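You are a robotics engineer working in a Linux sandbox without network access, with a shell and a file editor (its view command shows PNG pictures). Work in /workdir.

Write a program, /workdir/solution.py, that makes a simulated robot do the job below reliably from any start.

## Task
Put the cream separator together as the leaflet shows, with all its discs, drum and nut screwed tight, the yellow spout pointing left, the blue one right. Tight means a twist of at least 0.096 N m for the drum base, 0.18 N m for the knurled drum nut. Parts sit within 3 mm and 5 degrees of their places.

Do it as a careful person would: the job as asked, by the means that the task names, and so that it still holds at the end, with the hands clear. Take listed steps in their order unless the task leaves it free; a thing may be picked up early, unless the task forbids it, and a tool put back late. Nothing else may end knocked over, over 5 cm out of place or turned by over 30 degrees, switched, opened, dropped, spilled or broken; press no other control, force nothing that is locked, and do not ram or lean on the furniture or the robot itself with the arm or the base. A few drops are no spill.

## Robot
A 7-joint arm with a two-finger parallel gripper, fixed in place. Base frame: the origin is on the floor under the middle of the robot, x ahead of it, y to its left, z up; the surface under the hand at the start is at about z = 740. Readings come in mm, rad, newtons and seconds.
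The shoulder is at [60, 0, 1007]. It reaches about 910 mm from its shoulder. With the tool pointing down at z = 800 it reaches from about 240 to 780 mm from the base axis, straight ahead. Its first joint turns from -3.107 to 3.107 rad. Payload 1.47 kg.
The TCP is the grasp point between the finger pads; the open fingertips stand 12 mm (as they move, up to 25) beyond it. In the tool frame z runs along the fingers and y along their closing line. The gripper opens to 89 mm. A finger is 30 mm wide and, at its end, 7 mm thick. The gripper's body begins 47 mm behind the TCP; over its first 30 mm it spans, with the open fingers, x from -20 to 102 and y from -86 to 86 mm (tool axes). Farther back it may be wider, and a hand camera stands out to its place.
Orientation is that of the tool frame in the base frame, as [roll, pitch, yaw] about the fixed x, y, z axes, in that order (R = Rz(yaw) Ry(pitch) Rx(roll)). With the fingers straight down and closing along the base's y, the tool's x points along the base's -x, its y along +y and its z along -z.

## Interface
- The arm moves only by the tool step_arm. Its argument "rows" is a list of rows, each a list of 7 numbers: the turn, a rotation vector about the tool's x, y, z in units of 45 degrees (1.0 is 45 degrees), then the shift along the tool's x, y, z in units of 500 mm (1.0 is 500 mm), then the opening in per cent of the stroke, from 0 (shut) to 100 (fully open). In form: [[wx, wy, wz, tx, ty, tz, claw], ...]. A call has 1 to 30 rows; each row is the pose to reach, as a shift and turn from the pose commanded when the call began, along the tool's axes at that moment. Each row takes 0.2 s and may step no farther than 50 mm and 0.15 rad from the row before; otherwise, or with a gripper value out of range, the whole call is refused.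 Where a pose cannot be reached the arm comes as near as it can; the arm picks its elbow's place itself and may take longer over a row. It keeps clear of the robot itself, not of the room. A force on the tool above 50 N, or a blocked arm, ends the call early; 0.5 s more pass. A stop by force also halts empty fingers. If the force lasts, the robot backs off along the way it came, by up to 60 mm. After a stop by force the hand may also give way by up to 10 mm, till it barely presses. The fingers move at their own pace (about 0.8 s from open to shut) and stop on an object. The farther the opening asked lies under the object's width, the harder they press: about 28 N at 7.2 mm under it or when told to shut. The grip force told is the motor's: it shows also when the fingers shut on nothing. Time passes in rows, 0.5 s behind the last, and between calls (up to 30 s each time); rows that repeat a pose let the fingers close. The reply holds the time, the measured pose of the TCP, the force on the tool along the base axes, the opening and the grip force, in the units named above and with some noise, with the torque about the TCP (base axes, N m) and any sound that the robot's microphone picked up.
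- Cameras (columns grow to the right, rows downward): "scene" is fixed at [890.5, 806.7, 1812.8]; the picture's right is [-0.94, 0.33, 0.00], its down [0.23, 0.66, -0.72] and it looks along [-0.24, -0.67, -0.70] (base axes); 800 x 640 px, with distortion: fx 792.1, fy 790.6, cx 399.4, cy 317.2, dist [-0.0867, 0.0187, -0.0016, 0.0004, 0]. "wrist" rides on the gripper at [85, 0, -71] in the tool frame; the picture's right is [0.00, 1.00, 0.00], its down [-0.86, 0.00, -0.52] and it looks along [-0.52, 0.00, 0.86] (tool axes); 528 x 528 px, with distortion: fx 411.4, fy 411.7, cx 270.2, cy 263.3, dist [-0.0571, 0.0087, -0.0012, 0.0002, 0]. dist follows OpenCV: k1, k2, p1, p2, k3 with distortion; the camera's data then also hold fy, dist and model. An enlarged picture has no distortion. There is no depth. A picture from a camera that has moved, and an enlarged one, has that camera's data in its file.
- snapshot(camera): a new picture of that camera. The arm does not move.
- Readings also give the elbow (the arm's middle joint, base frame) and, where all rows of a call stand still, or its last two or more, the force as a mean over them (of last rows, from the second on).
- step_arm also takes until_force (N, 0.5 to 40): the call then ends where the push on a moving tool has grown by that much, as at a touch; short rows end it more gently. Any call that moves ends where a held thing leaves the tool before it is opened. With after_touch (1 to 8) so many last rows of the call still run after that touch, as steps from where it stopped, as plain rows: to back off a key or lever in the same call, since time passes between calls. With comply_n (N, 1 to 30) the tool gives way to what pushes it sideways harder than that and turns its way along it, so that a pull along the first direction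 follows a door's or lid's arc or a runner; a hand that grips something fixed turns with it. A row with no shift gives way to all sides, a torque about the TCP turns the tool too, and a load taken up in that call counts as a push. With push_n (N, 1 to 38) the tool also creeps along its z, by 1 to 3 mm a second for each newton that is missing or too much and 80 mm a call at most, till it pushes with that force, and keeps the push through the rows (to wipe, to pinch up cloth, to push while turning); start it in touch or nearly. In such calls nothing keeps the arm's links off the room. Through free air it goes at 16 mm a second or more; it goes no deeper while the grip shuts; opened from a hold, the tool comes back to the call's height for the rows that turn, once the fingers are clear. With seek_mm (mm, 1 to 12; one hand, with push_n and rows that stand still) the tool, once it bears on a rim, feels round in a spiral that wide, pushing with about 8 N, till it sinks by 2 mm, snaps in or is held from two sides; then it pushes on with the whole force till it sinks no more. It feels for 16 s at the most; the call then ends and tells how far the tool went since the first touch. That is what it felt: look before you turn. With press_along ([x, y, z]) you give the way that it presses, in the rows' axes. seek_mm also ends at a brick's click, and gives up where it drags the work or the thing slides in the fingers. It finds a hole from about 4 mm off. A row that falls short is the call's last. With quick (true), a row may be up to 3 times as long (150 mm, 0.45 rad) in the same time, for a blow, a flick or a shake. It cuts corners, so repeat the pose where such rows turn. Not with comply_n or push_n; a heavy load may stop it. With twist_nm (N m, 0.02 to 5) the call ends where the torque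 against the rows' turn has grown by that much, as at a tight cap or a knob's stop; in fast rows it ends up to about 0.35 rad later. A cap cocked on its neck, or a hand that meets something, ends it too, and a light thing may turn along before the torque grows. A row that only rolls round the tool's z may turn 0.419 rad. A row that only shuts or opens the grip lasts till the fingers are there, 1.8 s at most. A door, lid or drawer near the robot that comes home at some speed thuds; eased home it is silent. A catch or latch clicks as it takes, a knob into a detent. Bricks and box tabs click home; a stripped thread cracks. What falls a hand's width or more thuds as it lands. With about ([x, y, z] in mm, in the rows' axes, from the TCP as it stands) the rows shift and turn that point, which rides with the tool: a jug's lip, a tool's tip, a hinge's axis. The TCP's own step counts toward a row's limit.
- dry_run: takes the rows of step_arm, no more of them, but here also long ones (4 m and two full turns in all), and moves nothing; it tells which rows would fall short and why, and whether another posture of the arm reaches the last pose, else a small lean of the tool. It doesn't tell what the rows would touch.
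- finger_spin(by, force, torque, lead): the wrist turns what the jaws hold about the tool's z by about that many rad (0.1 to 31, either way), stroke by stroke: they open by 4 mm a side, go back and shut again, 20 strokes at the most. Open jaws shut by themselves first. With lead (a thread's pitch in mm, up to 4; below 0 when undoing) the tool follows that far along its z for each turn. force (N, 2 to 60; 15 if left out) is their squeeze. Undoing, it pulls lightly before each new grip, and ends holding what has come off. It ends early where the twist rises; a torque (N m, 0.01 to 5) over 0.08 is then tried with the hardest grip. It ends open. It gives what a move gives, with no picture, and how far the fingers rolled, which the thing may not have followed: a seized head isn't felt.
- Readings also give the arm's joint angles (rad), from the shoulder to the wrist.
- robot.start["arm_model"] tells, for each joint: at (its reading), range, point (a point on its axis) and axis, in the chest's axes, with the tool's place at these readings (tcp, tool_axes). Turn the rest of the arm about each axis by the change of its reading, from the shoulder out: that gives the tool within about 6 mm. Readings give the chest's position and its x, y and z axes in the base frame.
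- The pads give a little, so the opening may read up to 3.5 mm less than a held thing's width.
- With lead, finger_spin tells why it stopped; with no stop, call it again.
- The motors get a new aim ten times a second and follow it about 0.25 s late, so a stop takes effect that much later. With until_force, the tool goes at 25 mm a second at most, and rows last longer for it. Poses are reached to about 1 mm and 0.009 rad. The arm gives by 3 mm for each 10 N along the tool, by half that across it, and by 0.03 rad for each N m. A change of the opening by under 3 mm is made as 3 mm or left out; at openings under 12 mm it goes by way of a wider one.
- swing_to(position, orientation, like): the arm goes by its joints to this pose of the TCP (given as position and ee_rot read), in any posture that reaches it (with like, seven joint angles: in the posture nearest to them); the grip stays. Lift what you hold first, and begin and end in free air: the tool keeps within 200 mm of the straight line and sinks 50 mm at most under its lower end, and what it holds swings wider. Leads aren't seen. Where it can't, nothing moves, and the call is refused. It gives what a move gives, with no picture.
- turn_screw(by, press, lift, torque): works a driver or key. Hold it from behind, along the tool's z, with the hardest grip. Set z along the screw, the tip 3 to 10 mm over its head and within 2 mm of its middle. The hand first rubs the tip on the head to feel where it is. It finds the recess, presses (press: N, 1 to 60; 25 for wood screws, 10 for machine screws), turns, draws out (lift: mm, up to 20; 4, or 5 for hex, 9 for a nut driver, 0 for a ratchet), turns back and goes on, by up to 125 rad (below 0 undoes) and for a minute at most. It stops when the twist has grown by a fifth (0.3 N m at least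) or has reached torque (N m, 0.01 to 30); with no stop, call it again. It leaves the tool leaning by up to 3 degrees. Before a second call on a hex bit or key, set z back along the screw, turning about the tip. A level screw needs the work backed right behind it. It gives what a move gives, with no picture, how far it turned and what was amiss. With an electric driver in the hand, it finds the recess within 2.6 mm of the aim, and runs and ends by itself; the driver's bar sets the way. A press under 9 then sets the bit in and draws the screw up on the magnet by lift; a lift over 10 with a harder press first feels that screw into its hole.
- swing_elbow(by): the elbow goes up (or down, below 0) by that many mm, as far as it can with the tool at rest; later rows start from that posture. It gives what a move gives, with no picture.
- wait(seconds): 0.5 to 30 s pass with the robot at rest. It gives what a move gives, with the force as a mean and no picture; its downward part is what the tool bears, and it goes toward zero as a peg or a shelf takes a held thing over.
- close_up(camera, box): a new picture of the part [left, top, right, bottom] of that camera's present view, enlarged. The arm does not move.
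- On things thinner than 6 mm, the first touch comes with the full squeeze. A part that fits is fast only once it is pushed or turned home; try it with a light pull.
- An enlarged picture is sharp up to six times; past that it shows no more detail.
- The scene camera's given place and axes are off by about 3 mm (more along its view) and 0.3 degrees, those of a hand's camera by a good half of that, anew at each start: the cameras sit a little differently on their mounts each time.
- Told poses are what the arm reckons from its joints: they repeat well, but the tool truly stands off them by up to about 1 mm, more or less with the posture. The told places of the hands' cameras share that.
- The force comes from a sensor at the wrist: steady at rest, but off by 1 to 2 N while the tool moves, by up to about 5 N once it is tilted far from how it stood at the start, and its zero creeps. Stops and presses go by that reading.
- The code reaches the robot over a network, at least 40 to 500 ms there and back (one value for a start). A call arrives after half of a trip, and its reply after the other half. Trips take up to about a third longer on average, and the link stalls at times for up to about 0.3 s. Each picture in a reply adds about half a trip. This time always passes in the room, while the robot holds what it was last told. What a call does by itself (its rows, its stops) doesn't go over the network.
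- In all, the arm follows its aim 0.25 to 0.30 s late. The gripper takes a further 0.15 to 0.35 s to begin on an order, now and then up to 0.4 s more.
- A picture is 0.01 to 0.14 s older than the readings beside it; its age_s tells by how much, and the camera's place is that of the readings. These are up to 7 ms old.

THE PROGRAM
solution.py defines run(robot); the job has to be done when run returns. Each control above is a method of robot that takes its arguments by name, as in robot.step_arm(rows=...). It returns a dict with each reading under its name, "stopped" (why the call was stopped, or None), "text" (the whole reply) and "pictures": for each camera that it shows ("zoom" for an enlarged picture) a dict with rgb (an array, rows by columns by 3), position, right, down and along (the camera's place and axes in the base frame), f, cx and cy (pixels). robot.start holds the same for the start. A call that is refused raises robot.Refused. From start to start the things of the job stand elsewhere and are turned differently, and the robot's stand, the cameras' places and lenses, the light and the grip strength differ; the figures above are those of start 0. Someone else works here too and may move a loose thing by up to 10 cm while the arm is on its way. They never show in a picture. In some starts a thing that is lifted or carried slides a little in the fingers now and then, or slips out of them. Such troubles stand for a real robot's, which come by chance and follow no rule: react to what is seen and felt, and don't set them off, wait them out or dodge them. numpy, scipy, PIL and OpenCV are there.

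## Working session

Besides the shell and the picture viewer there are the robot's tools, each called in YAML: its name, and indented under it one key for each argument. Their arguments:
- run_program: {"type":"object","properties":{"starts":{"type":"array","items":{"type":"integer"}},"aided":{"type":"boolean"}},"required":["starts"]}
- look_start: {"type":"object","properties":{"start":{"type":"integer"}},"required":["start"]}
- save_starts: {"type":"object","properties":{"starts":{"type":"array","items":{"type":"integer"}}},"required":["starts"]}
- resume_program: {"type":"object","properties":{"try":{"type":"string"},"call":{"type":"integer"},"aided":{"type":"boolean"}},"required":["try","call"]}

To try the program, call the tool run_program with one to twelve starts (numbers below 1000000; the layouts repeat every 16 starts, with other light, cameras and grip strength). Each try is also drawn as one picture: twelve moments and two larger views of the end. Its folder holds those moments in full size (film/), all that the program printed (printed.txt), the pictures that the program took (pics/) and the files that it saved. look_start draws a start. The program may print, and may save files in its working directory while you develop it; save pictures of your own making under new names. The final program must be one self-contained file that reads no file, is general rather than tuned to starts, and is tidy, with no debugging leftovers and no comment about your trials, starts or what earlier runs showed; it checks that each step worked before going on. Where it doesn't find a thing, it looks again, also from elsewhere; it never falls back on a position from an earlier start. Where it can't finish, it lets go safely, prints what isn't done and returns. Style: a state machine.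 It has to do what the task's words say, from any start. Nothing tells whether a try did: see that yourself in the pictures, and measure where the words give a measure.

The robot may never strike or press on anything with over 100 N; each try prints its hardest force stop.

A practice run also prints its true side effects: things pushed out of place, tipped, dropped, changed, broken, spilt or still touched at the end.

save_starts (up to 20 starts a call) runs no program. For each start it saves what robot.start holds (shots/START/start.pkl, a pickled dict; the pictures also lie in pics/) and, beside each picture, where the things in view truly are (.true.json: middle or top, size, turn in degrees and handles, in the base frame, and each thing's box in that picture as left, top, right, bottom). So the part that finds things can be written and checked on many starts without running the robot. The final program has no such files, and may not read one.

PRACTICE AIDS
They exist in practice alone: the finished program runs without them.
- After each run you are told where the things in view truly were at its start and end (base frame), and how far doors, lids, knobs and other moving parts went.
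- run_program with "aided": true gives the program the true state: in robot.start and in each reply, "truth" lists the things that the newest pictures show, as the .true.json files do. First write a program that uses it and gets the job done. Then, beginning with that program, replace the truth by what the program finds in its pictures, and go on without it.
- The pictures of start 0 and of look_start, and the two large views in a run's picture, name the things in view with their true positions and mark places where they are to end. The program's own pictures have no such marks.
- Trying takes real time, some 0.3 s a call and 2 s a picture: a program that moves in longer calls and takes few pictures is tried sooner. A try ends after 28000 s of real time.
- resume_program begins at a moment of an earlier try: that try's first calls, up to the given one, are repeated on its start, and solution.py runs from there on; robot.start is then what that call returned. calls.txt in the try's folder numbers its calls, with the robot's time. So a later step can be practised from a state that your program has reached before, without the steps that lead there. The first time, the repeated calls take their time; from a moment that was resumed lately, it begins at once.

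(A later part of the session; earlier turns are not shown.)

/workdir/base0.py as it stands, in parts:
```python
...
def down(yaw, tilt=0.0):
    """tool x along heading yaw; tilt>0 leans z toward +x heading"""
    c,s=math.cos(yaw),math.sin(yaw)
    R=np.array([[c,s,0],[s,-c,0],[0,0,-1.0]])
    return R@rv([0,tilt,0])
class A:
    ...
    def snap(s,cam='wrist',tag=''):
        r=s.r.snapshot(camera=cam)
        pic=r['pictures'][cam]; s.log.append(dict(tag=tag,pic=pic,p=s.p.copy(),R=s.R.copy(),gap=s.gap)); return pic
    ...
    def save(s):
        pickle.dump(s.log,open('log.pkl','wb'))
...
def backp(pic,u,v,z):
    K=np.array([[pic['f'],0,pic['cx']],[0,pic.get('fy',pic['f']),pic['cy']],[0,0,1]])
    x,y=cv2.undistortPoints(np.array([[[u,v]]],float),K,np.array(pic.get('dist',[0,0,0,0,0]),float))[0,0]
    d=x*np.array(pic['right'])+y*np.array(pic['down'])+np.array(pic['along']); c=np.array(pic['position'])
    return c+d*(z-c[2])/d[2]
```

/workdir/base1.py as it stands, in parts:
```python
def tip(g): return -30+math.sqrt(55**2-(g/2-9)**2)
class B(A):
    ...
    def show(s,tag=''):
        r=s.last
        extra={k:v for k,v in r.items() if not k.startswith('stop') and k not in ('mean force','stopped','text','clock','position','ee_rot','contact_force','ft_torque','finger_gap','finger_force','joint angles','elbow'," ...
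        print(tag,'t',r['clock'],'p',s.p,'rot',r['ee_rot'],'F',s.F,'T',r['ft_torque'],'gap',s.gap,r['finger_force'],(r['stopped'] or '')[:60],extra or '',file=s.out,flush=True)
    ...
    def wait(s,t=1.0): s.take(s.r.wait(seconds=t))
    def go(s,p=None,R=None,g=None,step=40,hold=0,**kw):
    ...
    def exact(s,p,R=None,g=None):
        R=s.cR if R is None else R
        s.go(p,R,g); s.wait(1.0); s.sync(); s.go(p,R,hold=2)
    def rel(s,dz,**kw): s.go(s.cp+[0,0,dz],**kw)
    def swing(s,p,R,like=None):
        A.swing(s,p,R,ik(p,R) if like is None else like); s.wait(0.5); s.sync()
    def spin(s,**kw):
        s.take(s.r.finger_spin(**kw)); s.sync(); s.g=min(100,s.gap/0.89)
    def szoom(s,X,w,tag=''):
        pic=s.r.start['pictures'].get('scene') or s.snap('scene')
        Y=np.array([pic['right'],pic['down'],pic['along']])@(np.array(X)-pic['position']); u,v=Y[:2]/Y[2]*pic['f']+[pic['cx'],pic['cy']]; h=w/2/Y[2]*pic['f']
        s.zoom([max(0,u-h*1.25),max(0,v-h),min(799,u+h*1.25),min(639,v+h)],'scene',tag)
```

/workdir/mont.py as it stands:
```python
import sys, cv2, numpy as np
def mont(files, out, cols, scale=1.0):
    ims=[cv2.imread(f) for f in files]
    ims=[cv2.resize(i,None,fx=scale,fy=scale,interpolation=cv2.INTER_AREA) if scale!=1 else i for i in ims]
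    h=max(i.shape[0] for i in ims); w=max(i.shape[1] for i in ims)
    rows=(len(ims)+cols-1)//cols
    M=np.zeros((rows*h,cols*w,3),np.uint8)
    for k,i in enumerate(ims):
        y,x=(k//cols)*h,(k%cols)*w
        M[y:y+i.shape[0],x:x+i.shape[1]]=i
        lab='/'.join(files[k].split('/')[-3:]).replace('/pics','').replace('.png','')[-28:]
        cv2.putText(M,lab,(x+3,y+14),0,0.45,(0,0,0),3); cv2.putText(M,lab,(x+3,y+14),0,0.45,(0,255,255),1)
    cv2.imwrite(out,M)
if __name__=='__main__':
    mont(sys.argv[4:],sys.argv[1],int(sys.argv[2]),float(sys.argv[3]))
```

View /workdir/v/a.png

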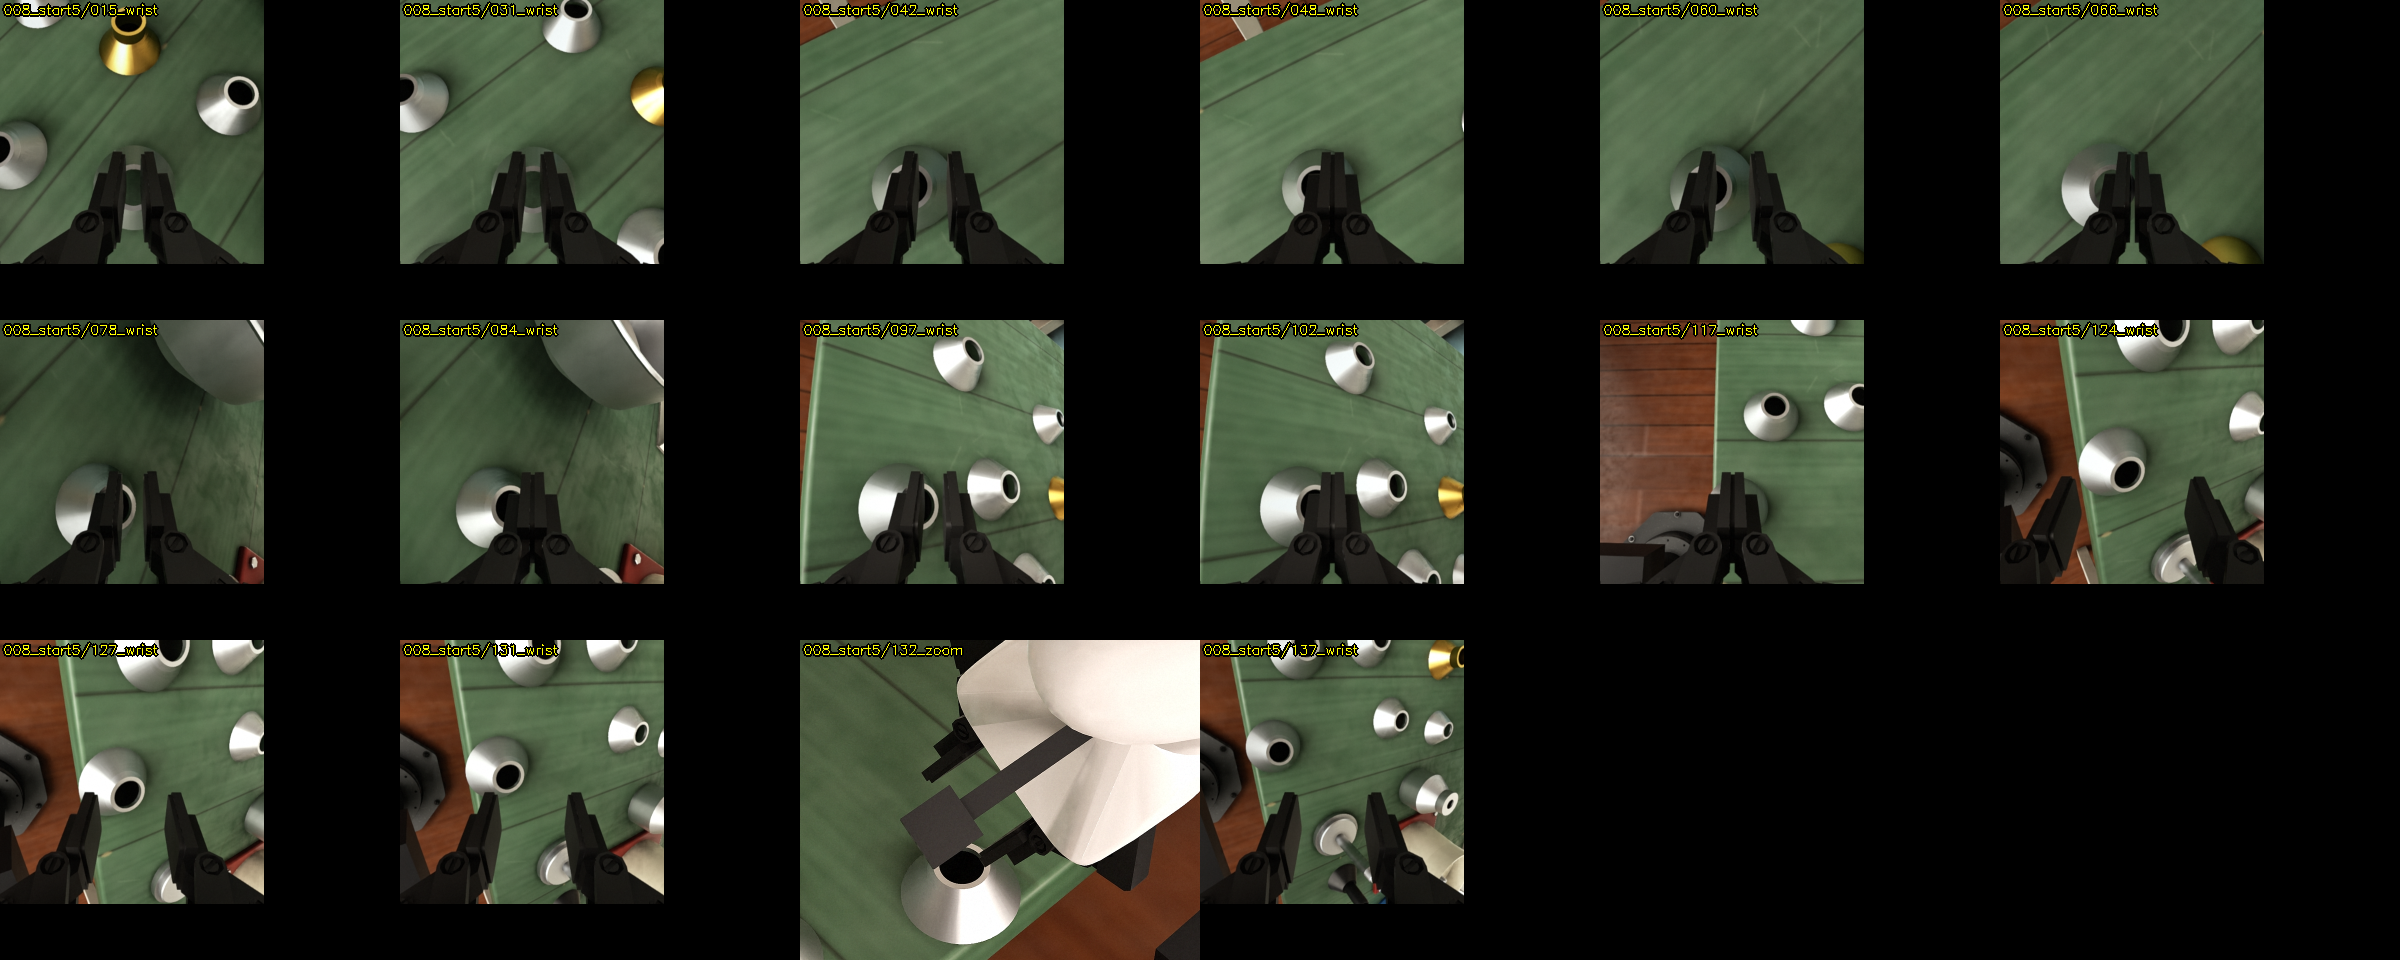

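```bash
cd /workdir
cat >> base1.py <<'EOF'
def corner(P,R,g): return np.array(P)-R[:,2]*(tip(g)+0.9)+R[:,0]*15
def tcp(P,R,g): return np.array(P,float)-R[:,2]*(tip(g)+0.9)
H=np.array([498.4,-10,740])
EOF
cat > e6.py <<'EOF'
def run(robot):
    a=B(robot)
    a.swing([430,100,1000],down(0.0))
    R=down(0.2)
    p=tcp([327.6,108.7,740+72],R,15)
    a.go(p+[0,0,80],R,g=36); a.snap(tag='base'); a.exact(p+[0,0,40]); a.go(p,step=10); a.wait(1); a.show('at')
    a.go(g=0); a.wait(.5); a.show('shut'); a.rel(130,step=20); a.wait(1); a.show('lift'); a.snap(tag='base held')
    R=down(0); p=tcp(H+[0,0,72+102.4],R,15)
    a.exact(p+[0,0,25],R); a.snap(tag='base over'); a.show('over')
    a.rel(-40,step=2,until_force=4); a.show('touch %.1f'%(a.p[2]-p[2])); a.wait(0.5); a.show('w'); a.snap()
    for i in range(4):
        a.spin(by=20,force=20,torque=0.14,lead=1.5); a.show('spin %.1f'%(a.p[2]-p[2])); print(a.last['text'].split('chest axes')[1][50:],file=a.out)
        a.szoom(H+[0,0,130],150)
        if 'twist' in a.last['text'] or 'torque' in a.last['text'].replace('ft_torque',''): break
    a.go(g=36); a.rel(70); a.snap(tag='base on')
    a.save()
EOF
cat base0.py base1.py e6.py > solution.py
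```

```text
(no output)
```

run_program:
  starts: [5]
  aided: true

```text
start 5: the program ran to its end; ended at 46 s after 32 calls; force stops 0; side effects: none; picture: runs/009_start5/film.png
truly, at the start (base frame, mm): rubber ring middle [298.0, -161.0, 748.0], turned -104.0 degrees; disc cone middle [339.0, -1.0, 773.0], turned 112.0 degrees; separator disc middle [286.0, 237.0, 752.0], turned -96.0 degrees; separator disc middle [286.0, 365.0, 752.0], turned 80.0 degrees; separator disc middle [353.0, 508.0, 752.0], turned 173.0 degrees; separator disc middle [429.0, 278.0, 752.0], turned -115.0 degrees; separator disc middle [386.0, 379.0, 752.0], turned -131.0 degrees; separator disc middle [520.0, 472.0, 752.0], turned -125.0 degrees; separator disc middle [542.0, 251.0, 752.0], turned 123.0 degrees; brass disc middle [533.0, 361.0, 758.0], turned -104.0 degrees; drum cover middle [501.0, 142.0, 778.0], turned -92.0 degrees; milk spout middle [483.0, -239.0, 764.0], turned -79.0 degrees; cream spout middle [650.0, -235.0, 760.0], turned -89.0 degrees; float chamber middle [419.0, -453.0, 767.0], turned -179.0 degrees; float middle [298.0, -374.0, 754.0], turned 174.0 degrees; separator bowl middle [746.0, 253.0, 791.0], turned 65.0 degrees
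truly, at the end (base frame, mm): rubber ring middle [298.0, -161.0, 748.0], turned -104.0 degrees; disc cone middle [339.0, -1.0, 773.0], turned 112.0 degrees; separator disc middle [286.0, 237.0, 752.0], turned -96.0 degrees; separator disc middle [286.0, 365.0, 752.0], turned 80.0 degrees; separator disc middle [353.0, 508.0, 752.0], turned 173.0 degrees; separator disc middle [429.0, 278.0, 752.0], turned -115.0 degrees; separator disc middle [386.0, 379.0, 752.0], turned -131.0 degrees; separator disc middle [520.0, 472.0, 752.0], turned -125.0 degrees; separator disc middle [542.0, 251.0, 752.0], turned 123.0 degrees; brass disc middle [533.0, 361.0, 758.0], turned -104.0 degrees; drum cover middle [501.0, 142.0, 778.0], turned -92.0 degrees; milk spout middle [483.0, -239.0, 764.0], turned -79.0 degrees; cream spout middle [650.0, -235.0, 760.0], turned -89.0 degrees; float chamber middle [419.0, -453.0, 767.0], turned -179.0 degrees; float middle [298.0, -374.0, 754.0], turned 174.0 degrees; separator bowl middle [746.0, 253.0, 791.0], turned 65.0 degrees
```

```bash
cd /workdir; d=$(ls -d runs/* | tail -1); cat $d/out.txt | sed 's/rot \[[^]]*\]//'; python3 mont.py v/a.png 4 0.6 $(ls $d/pics/*{wrist,zoom}.png | tail -n +2); tail -1 $d/calls.txt
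```

```text
at t 14.1 p [328.  108.1 837.5]  F [ 0.  -0.2  0. ] T [0.04, 0.0, -0.01] gap 36.5 0.0  
shut t 16.7 p [328.  108.1 837.4]  F [-0.1 -0.3 -0.1] T [0.06, -0.02, -0.01] gap 0.0 20.8  
lift t 20.4 p [327.9 108.7 967.4]  F [ 0.4 -0.8  0.3] T [0.13, 0.06, -0.02] gap 0.0 20.9  
over t 26.1 p [497.7  -9.3 966.1]  F [ 0.  -0.3  0.3] T [0.04, 0.01, -0.01] gap 0.0 21.2  
touch -14.5 t 31.1 p [498.1  -9.3 925.8]  F [-0.3 -0.2 -0.1] T [0.05, -0.04, -0.02] gap 0.0 20.4  
w t 32.2 p [498.1  -9.3 925.9]  F [-0.1 -0.1 -0.2] T [0.04, -0.01, -0.01] gap 0.0 20.5  
spin -14.4 t 34.6 p [498.1  -9.3 925.9]  F [-0.1 -0.1 -0.2] T [0.03, -0.01, -0.01] gap 0.0 20.3 the jaws are shut, and hold nothing {'fingers rolled': 0.0, 'strokes': 0}
0]]
fingers rolled: 0.0
strokes: 0
stopped: the jaws are shut, and hold nothing
spin -14.4 t 36.9 p [498.1  -9.2 925.9]  F [-0.2 -0.2 -0.2] T [0.05, -0.02, -0.02] gap 0.0 21.1 the jaws are shut, and hold nothing {'fingers rolled': 0.0, 'strokes': 0}
0]]
fingers rolled: 0.0
strokes: 0
stopped: the jaws are shut, and hold nothing
spin -14.4 t 39.3 p [498.1  -9.3 925.9]  F [-0.3 -0.3 -0.1] T [0.07, -0.04, -0.01] gap 0.0 20.5 the jaws are shut, and hold nothing {'fingers rolled': 0.0, 'strokes': 0}
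0]]
fingers rolled: 0.0
strokes: 0
stopped: the jaws are shut, and hold nothing
spin -14.4 t 41.6 p [498.1  -9.3 925.9]  F [-0.2 -0.2 -0.1] T [0.04, -0.02, -0.02] gap 0.0 20.9 the jaws are shut, and hold nothing {'fingers rolled': 0.0, 'strokes': 0}
0]]
fingers rolled: 0.0
strokes: 0
stopped: the jaws are shut, and hold nothing
32 45.4 s snapshot
```

View /workdir/v/a.png

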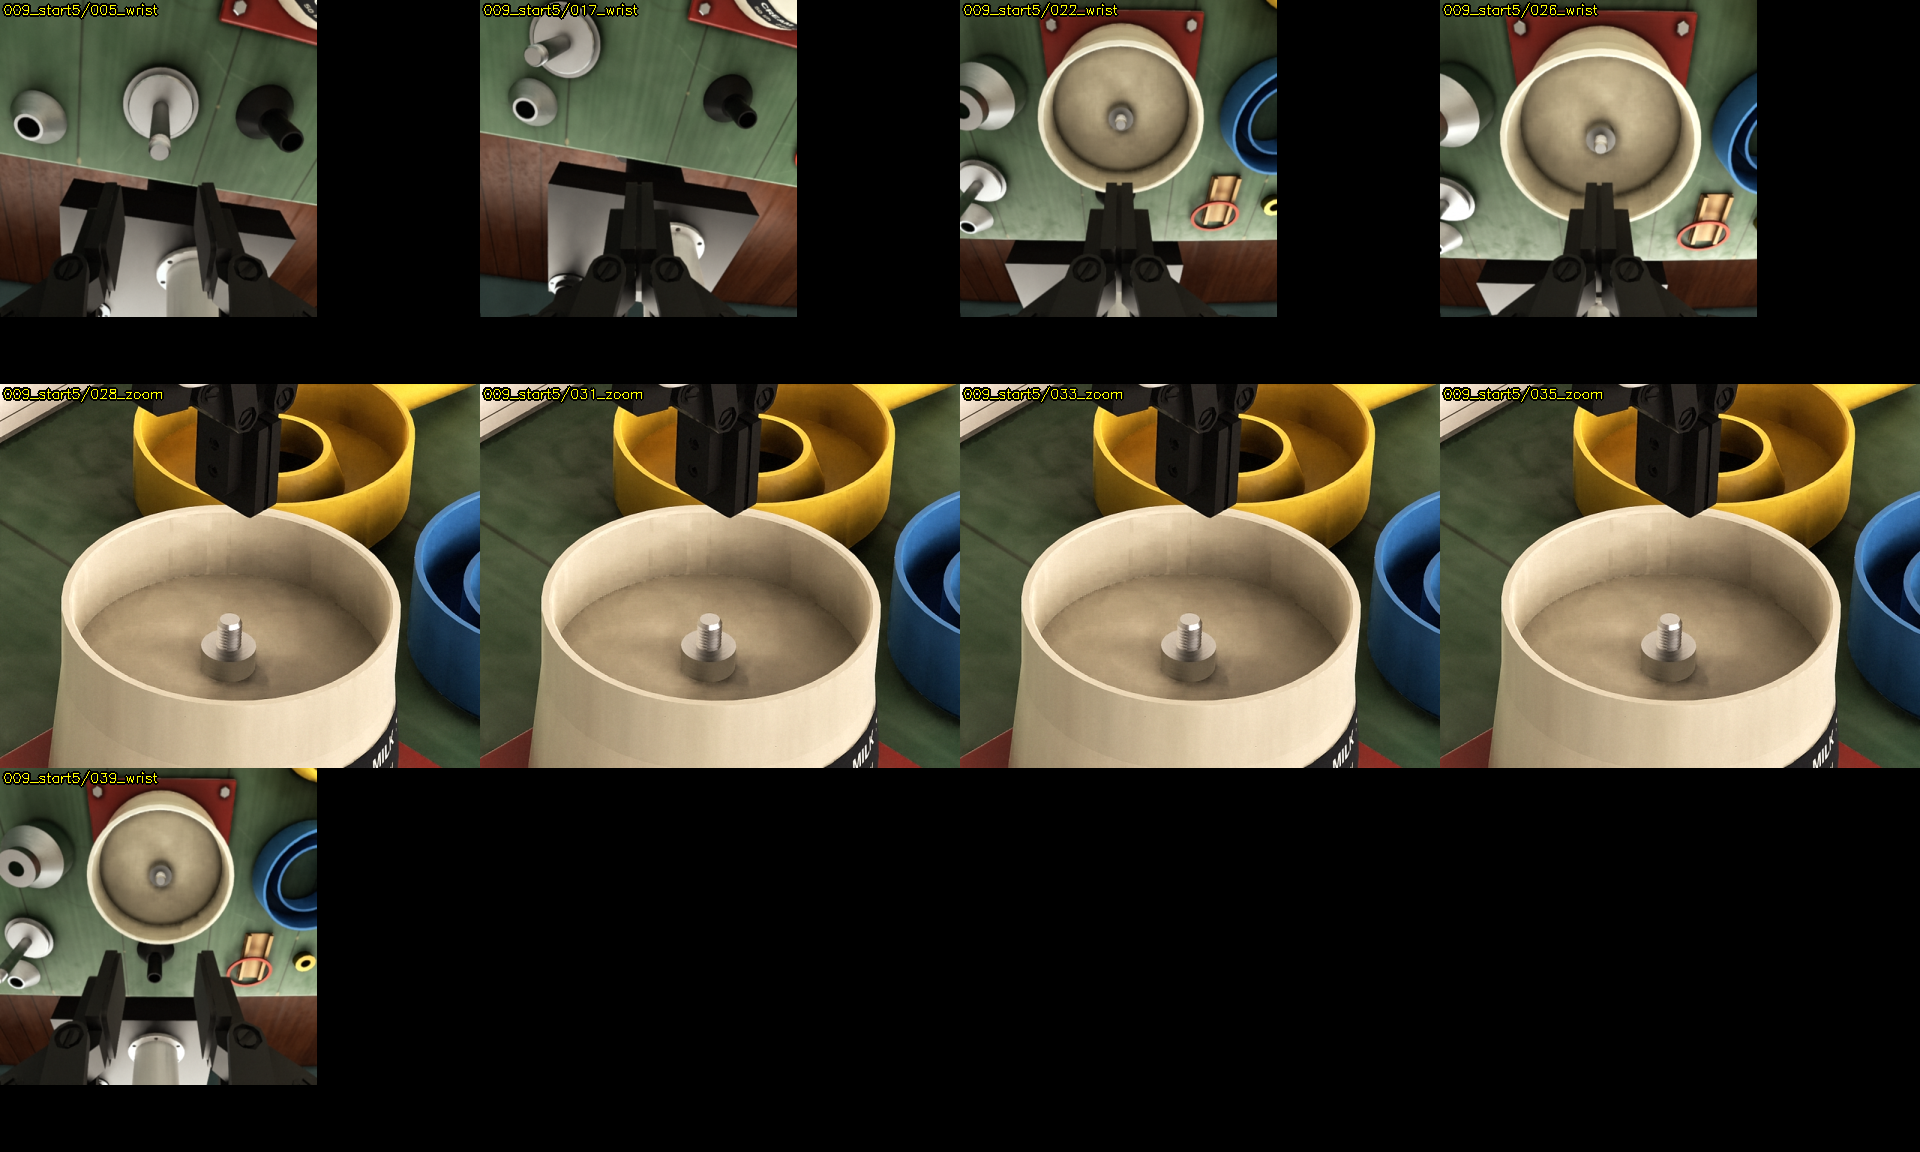

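```bash
cd /workdir
cat > t8.py <<'EOF'
from base0 import *
L=pickle.load(open('runs/009_start5/log.pkl','rb'))
l=L[1]; print(backp(l['pic'],140,75,754.7), backp(l['pic'],93,92,840.2)); l=L[0]; print(backp(l['pic'],268,175,754.7), backp(l['pic'],266,252,840.2))
EOF
python3 t8.py; sed -n 10,18p runs/009_start5/calls.txt
```

```text
[364.69 198.53 754.7 ] [367.66 197.3  840.2 ]
[331.73 110.7  754.7 ] [328.34 110.12 840.2 ]
10 15.6 s step_arm
11 16.7 s wait
12 18.8 s step_arm
13 20.4 s wait
14 20.5 s snapshot
15 23.2 s step_arm
16 24.9 s wait
17 26.1 s step_arm
18 26.2 s snapshot
```

```bash
cd /workdir && sed -i 's/    a.swing(\[430,100,1000\],down(0.0))//; s/\[327.6,108.7,740+72\]/[367,196,740+72]/' e6.py && cat base0.py base1.py e6.py > solution.py
```

```text
(no output)
```

resume_program:
  try: "runs/009_start5"
  call: 13

```text
start 5: the program ran to its end; ended at 132 s after 28 calls; force stops 0; side effects: none; picture: runs/010_start5/film.png
truly, at the start (base frame, mm): rubber ring middle [298.0, -161.0, 748.0], turned -104.0 degrees; disc cone middle [339.0, -1.0, 773.0], turned 112.0 degrees; separator disc middle [286.0, 237.0, 752.0], turned -96.0 degrees; separator disc middle [286.0, 365.0, 752.0], turned 80.0 degrees; separator disc middle [353.0, 508.0, 752.0], turned 173.0 degrees; separator disc middle [429.0, 278.0, 752.0], turned -115.0 degrees; separator disc middle [386.0, 379.0, 752.0], turned -131.0 degrees; separator disc middle [520.0, 472.0, 752.0], turned -125.0 degrees; separator disc middle [542.0, 251.0, 752.0], turned 123.0 degrees; brass disc middle [533.0, 361.0, 758.0], turned -104.0 degrees; drum cover middle [501.0, 142.0, 778.0], turned -92.0 degrees; milk spout middle [483.0, -239.0, 764.0], turned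 -79.0 degrees; cream spout middle [650.0, -235.0, 760.0], turned -89.0 degrees; float chamber middle [419.0, -453.0, 767.0], turned -179.0 degrees; float middle [298.0, -374.0, 754.0], turned 174.0 degrees; separator bowl middle [746.0, 253.0, 791.0], turned 65.0 degrees
truly, at the end (base frame, mm): rubber ring middle [298.0, -161.0, 748.0], turned -104.0 degrees; disc cone middle [339.0, -1.0, 773.0], turned 112.0 degrees; separator disc middle [286.0, 237.0, 752.0], turned -96.0 degrees; separator disc middle [286.0, 365.0, 752.0], turned 80.0 degrees; separator disc middle [353.0, 508.0, 752.0], turned 173.0 degrees; separator disc middle [429.0, 278.0, 752.0], turned -115.0 degrees; separator disc middle [386.0, 379.0, 752.0], turned -131.0 degrees; separator disc middle [520.0, 472.0, 752.0], turned -125.0 degrees; separator disc middle [542.0, 251.0, 752.0], turned 123.0 degrees; brass disc middle [533.0, 361.0, 758.0], turned -104.0 degrees; drum cover middle [501.0, 142.0, 778.0], turned -92.0 degrees; milk spout middle [483.0, -239.0, 764.0], turned -79.0 degrees; cream spout middle [650.0, -235.0, 760.0], turned -89.0 degrees; float chamber middle [419.0, -453.0, 767.0], turned -179.0 degrees; float middle [298.0, -374.0, 754.0], turned 174.0 degrees; separator bowl middle [746.0, 253.0, 791.0], turned 65.0 degrees
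```

```bash
cd /workdir; d=$(ls -d runs/* | tail -1); echo $d; cat $d/out.txt | sed 's/rot \[[^]]*\]//'; python3 mont.py v/a.png 4 0.5 $(ls $d/pics/*{wrist,zoom}.png | tail -n +2); tail -1 $d/calls.txt
```

```text
runs/010_start5
at t 28.7 p [367.  195.6 838.5]  F [ 0.1 -0.3 -0.1] T [0.06, 0.01, -0.02] gap 35.8 0.1  
shut t 31.3 p [367.  195.9 838.5]  F [0.5 0.2 0.2] T [0.07, 0.02, -0.01] gap 16.0 27.9  
lift t 35.0 p [366.7 196.1 968.2]  F [-0.1 -0.3 -2.3] T [0.06, -0.01, -0.01] gap 16.0 27.7  
over t 40.2 p [498.8 -10.2 965.3]  F [ 0.3 -0.2 -2.1] T [0.03, 0.04, 0.0] gap 16.0 27.8  
touch -6.7 t 44.6 p [499.2  -9.5 933.6]  F [ 0.9  0.  -2. ] T [0.02, -0.02, 0.0] gap 16.0 27.7 stopped in row 18: the force on the tool changed by as much  
w t 45.7 p [499.2  -9.5 933.6]  F [ 2.6  1.2 -2.9] T [0.03, 0.02, -0.02] gap 16.0 27.8  
spin -10.8 t 108.0 p [498.2  -9.3 929.5]  F [ 0.3 -0.2  0. ] T [0.04, 0.03, -0.01] gap 25.3 0.1  {'fingers rolled': 18.326, 'strokes': 7}
0]]
fingers rolled: 18.326
strokes: 7
spin -10.7 t 128.8 p [498.1  -9.4 929.6]  F [ 0.2 -0.6 -0.3] T [0.11, 0.03, -0.02] gap 25.3 0.1 the twist at the wrist rose to the torque asked for {'fingers rolled': 0.349, 'strokes': 2}
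0]]
fingers rolled: 0.349
strokes: 2
stopped: the twist at the wrist rose to the torque asked for
41 131.4 s snapshot
```

```bash
cd /workdir && ls && cat base0.py base1.py e6.py
```

```text
base0.py
base1.py
e1.py
e2.py
e3.py
e4.py
e5.py
e6.py
mont.py
pics
runs
shots
solution.py
start0
t1.py
t2.py
t3.py
t4.py
t5.py
t6.py
t7.py
t8.py
v
import math, time, pickle
import numpy as np, cv2
from scipy.spatial.transform import Rotation as Rot
np.set_printoptions(precision=2,suppress=True,linewidth=170)
def rv(v): return Rot.from_rotvec(v).as_matrix()
def down(yaw, tilt=0.0):
    """tool x along heading yaw; tilt>0 leans z toward +x heading"""
    c,s=math.cos(yaw),math.sin(yaw)
    R=np.array([[c,s,0],[s,-c,0],[0,0,-1.0]])
    return R@rv([0,tilt,0])
class A:
    def __init__(s,robot):
        s.r=robot; s.take(robot.start); s.g=100.0; s.log=[]
    def take(s,r):
        s.last=r; s.p=np.array(r['position'],float); s.R=Rot.from_euler('xyz',r['ee_rot']).as_matrix(); s.q=np.array(r['joint angles']); s.F=np.array(r['contact_force']); s.gap=r['finger_gap']
        return r
    def show(s,tag=''):
        r=s.last
        print(tag,'t',r['clock'],'p',s.p,'rot',r['ee_rot'],'F',s.F,'T',r['ft_torque'],'gap',s.gap,r['finger_force'],'q',s.q,r['stopped'],list(r.get('pictures',{})))
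    def go(s,p,R=None,g=None,step=40,hold=0,**kw):
        R=s.R if R is None else R
        if g is not None: s.g=g
        d=s.R.T@(np.array(p,float)-s.p); w=Rot.from_matrix(s.R.T@R).as_rotvec()
        n=max(1,int(np.ceil(max(np.linalg.norm(d)/step,np.linalg.norm(w)/0.14))))
        rows=[[*(w*k/n/(np.pi/4)),*(d*k/n/500),s.g] for k in range(1,n+1)]
        rows+= [rows[-1]]*hold
        return s.take(s.r.step_arm(rows=[[float(x) for x in r] for r in rows],**kw))
    def swing(s,p,R,like=None):
        kw={} if like is None else dict(like=[float(x) for x in like])
        return s.take(s.r.swing_to(position=[float(x) for x in p],orientation=[float(x) for x in Rot.from_matrix(R).as_euler('xyz')],**kw))
    def snap(s,cam='wrist',tag=''):
        r=s.r.snapshot(camera=cam)
        pic=r['pictures'][cam]; s.log.append(dict(tag=tag,pic=pic,p=s.p.copy(),R=s.R.copy(),gap=s.gap)); return pic
    def zoom(s,box,cam='wrist',tag=''):
        r=s.r.close_up(camera=cam,box=box)
        pic=r['pictures']['zoom']; s.log.append(dict(tag=tag,pic=pic,p=s.p.copy(),R=s.R.copy(),gap=s.gap)); return pic
    def save(s):
        pickle.dump(s.log,open('log.pkl','wb'))
AX=np.array([[0,0,1],[0,1,0],[0,0,1],[0,1,0],[0,0,1],[0,1,0],[0,0,1]],float)
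PT=np.array([[60,0,0],[60,0,0],[60,0,293],[112.5,0,293],[35,0,635.5],[35,0,635.5],[-41,0,732.5]])+[0,0,1007]
TCP0=np.array([-41,0,882.3+1007]); RT0=np.diag([-1.,-1,1])
LO=np.array([-3.05,-2.02,-3.05,-0.05,-3.05,-1.65,-3.05]); HI=np.array([3.05,2.05,3.05,3.15,3.05,3.10,3.05])
def fk(q):
    R=np.eye(3);t=np.zeros(3);ax=[];pt=[]
    for a,p,x in zip(AX,PT,q):
        ax.append(R@a);pt.append(R@p+t)
        c,s=math.cos(x),math.sin(x)
        Ri=np.array([[c,-s,0],[s,c,0],[0,0,1]]) if a[2] else np.array([[c,0,s],[0,1,0],[-s,0,c]])
        t=t+R@(p-Ri@p);R=R@Ri
    return R@TCP0+t,R@RT0,np.array(ax),np.array(pt)
def ik(p,R,q=None):
    p=np.array(p,float)
    if q is None:
        b=math.atan2(p[1],p[0]-60); y=math.atan2(-R[0,1],R[1,1])+math.pi
        q=np.array([b,0.2,0,1.6,0,1.3,np.clip((b-y+math.pi)%(2*math.pi)-math.pi,-2.9,2.9)])
    q=np.array(q,float)
    for i in range(80):
        t,Rq,ax,pt=fk(q)
        e=np.r_[(p-t)/300,Rot.from_matrix(R@Rq.T).as_rotvec()]
        if np.linalg.norm(e)<1e-4: return q
        J=np.vstack([np.cross(ax,t-pt).T/300,ax.T]); J[:,2]*=0.3
        dq=J.T@np.linalg.solve(J@J.T+1e-4*np.eye(6),e); dq[2]*=0.3
        q=np.clip(q+dq*min(1,0.4/np.abs(dq).max()),LO,HI)
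    return None
CAM=np.array([85,0,-70.5]); CA=math.atan2(0.517,0.856)
def view_pose(target,az,off,dist):
    """camera stands at heading az from the target, off rad from the vertical"""
    R=down(az,CA-off)
    c=np.array(target)+dist*np.array([math.sin(off)*math.cos(az),math.sin(off)*math.sin(az),math.cos(off)])
    return c-R@CAM,R
def backp(pic,u,v,z):
    K=np.array([[pic['f'],0,pic['cx']],[0,pic.get('fy',pic['f']),pic['cy']],[0,0,1]])
    x,y=cv2.undistortPoints(np.array([[[u,v]]],float),K,np.array(pic.get('dist',[0,0,0,0,0]),float))[0,0]
    d=x*np.array(pic['right'])+y*np.array(pic['down'])+np.array(pic['along']); c=np.array(pic['position'])
    return c+d*(z-c[2])/d[2]
def tip(g): return -30+math.sqrt(55**2-(g/2-9)**2)
class B(A):
    def __init__(s,robot):
        A.__init__(s,robot); s.cp=s.p.copy(); s.cR=s.R.copy(); s.g=s.gap/0.89; s.out=open('out.txt','w')
    def show(s,tag=''):
        r=s.last
        extra={k:v for k,v in r.items() if not k.startswith('stop') and k not in ('mean force','stopped','text','clock','position','ee_rot','contact_force','ft_torque','finger_gap','finger_force','joint angles','elbow',"joints allow a turn about the tool's z of",'chest position','chest axes','pictures','truth','arm_model')}
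        print(tag,'t',r['clock'],'p',s.p,'rot',r['ee_rot'],'F',s.F,'T',r['ft_torque'],'gap',s.gap,r['finger_force'],(r['stopped'] or '')[:60],extra or '',file=s.out,flush=True)
    def sync(s): s.cp=s.p.copy(); s.cR=s.R.copy()
    def wait(s,t=1.0): s.take(s.r.wait(seconds=t))
    def go(s,p=None,R=None,g=None,step=40,hold=0,**kw):
        R=s.cR if R is None else R; p=s.cp if p is None else np.array(p,float)
        if g is not None: s.g=min(100,g/0.89)
        d=s.cR.T@(p-s.cp); w=Rot.from_matrix(s.cR.T@R).as_rotvec()
        n=min(30-hold,max(1,int(np.ceil(max(np.linalg.norm(d)/step,np.linalg.norm(w)/0.14)))))
        rows=[[*(w*k/n/(np.pi/4)),*(d*k/n/500),min(100,s.g)] for k in range(1,n+1)]
        rows+= [rows[-1]]*hold
        s.take(s.r.step_arm(rows=[[float(x) for x in r] for r in rows],**kw))
        if s.last['stopped'] or 'push_n' in kw or 'comply_n' in kw: s.sync()
        else: s.cp=p.copy(); s.cR=R.copy()
    def exact(s,p,R=None,g=None):
        R=s.cR if R is None else R
        s.go(p,R,g); s.wait(1.0); s.sync(); s.go(p,R,hold=2)
    def rel(s,dz,**kw): s.go(s.cp+[0,0,dz],**kw)
    def swing(s,p,R,like=None):
        A.swing(s,p,R,ik(p,R) if like is None else like); s.wait(0.5); s.sync()
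    def spin(s,**kw):
        s.take(s.r.finger_spin(**kw)); s.sync(); s.g=min(100,s.gap/0.89)
    def szoom(s,X,w,tag=''):
        pic=s.r.start['pictures'].get('scene') or s.snap('scene')
        Y=np.array([pic['right'],pic['down'],pic['along']])@(np.array(X)-pic['position']); u,v=Y[:2]/Y[2]*pic['f']+[pic['cx'],pic['cy']]; h=w/2/Y[2]*pic['f']
        s.zoom([max(0,u-h*1.25),max(0,v-h),min(799,u+h*1.25),min(639,v+h)],'scene',tag)
def corner(P,R,g): return np.array(P)-R[:,2]*(tip(g)+0.9)+R[:,0]*15
def tcp(P,R,g): return np.array(P,float)-R[:,2]*(tip(g)+0.9)
H=np.array([498.4,-10,740])
def run(robot):
    a=B(robot)

    R=down(0.2)
    p=tcp([367,196,740+72],R,15)
    a.go(p+[0,0,80],R,g=36); a.snap(tag='base'); a.exact(p+[0,0,40]); a.go(p,step=10); a.wait(1); a.show('at')
    a.go(g=0); a.wait(.5); a.show('shut'); a.rel(130,step=20); a.wait(1); a.show('lift'); a.snap(tag='base held')
    R=down(0); p=tcp(H+[0,0,72+102.4],R,15)
    a.exact(p+[0,0,25],R); a.snap(tag='base over'); a.show('over')
    a.rel(-40,step=2,until_force=4); a.show('touch %.1f'%(a.p[2]-p[2])); a.wait(0.5); a.show('w'); a.snap()
    for i in range(4):
        a.spin(by=20,force=20,torque=0.14,lead=1.5); a.show('spin %.1f'%(a.p[2]-p[2])); print(a.last['text'].split('chest axes')[1][50:],file=a.out)
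        a.szoom(H+[0,0,130],150)
        if 'twist' in a.last['text'] or 'torque' in a.last['text'].replace('ft_torque',''): break
    a.go(g=36); a.rel(70); a.snap(tag='base on')
    a.save()
```

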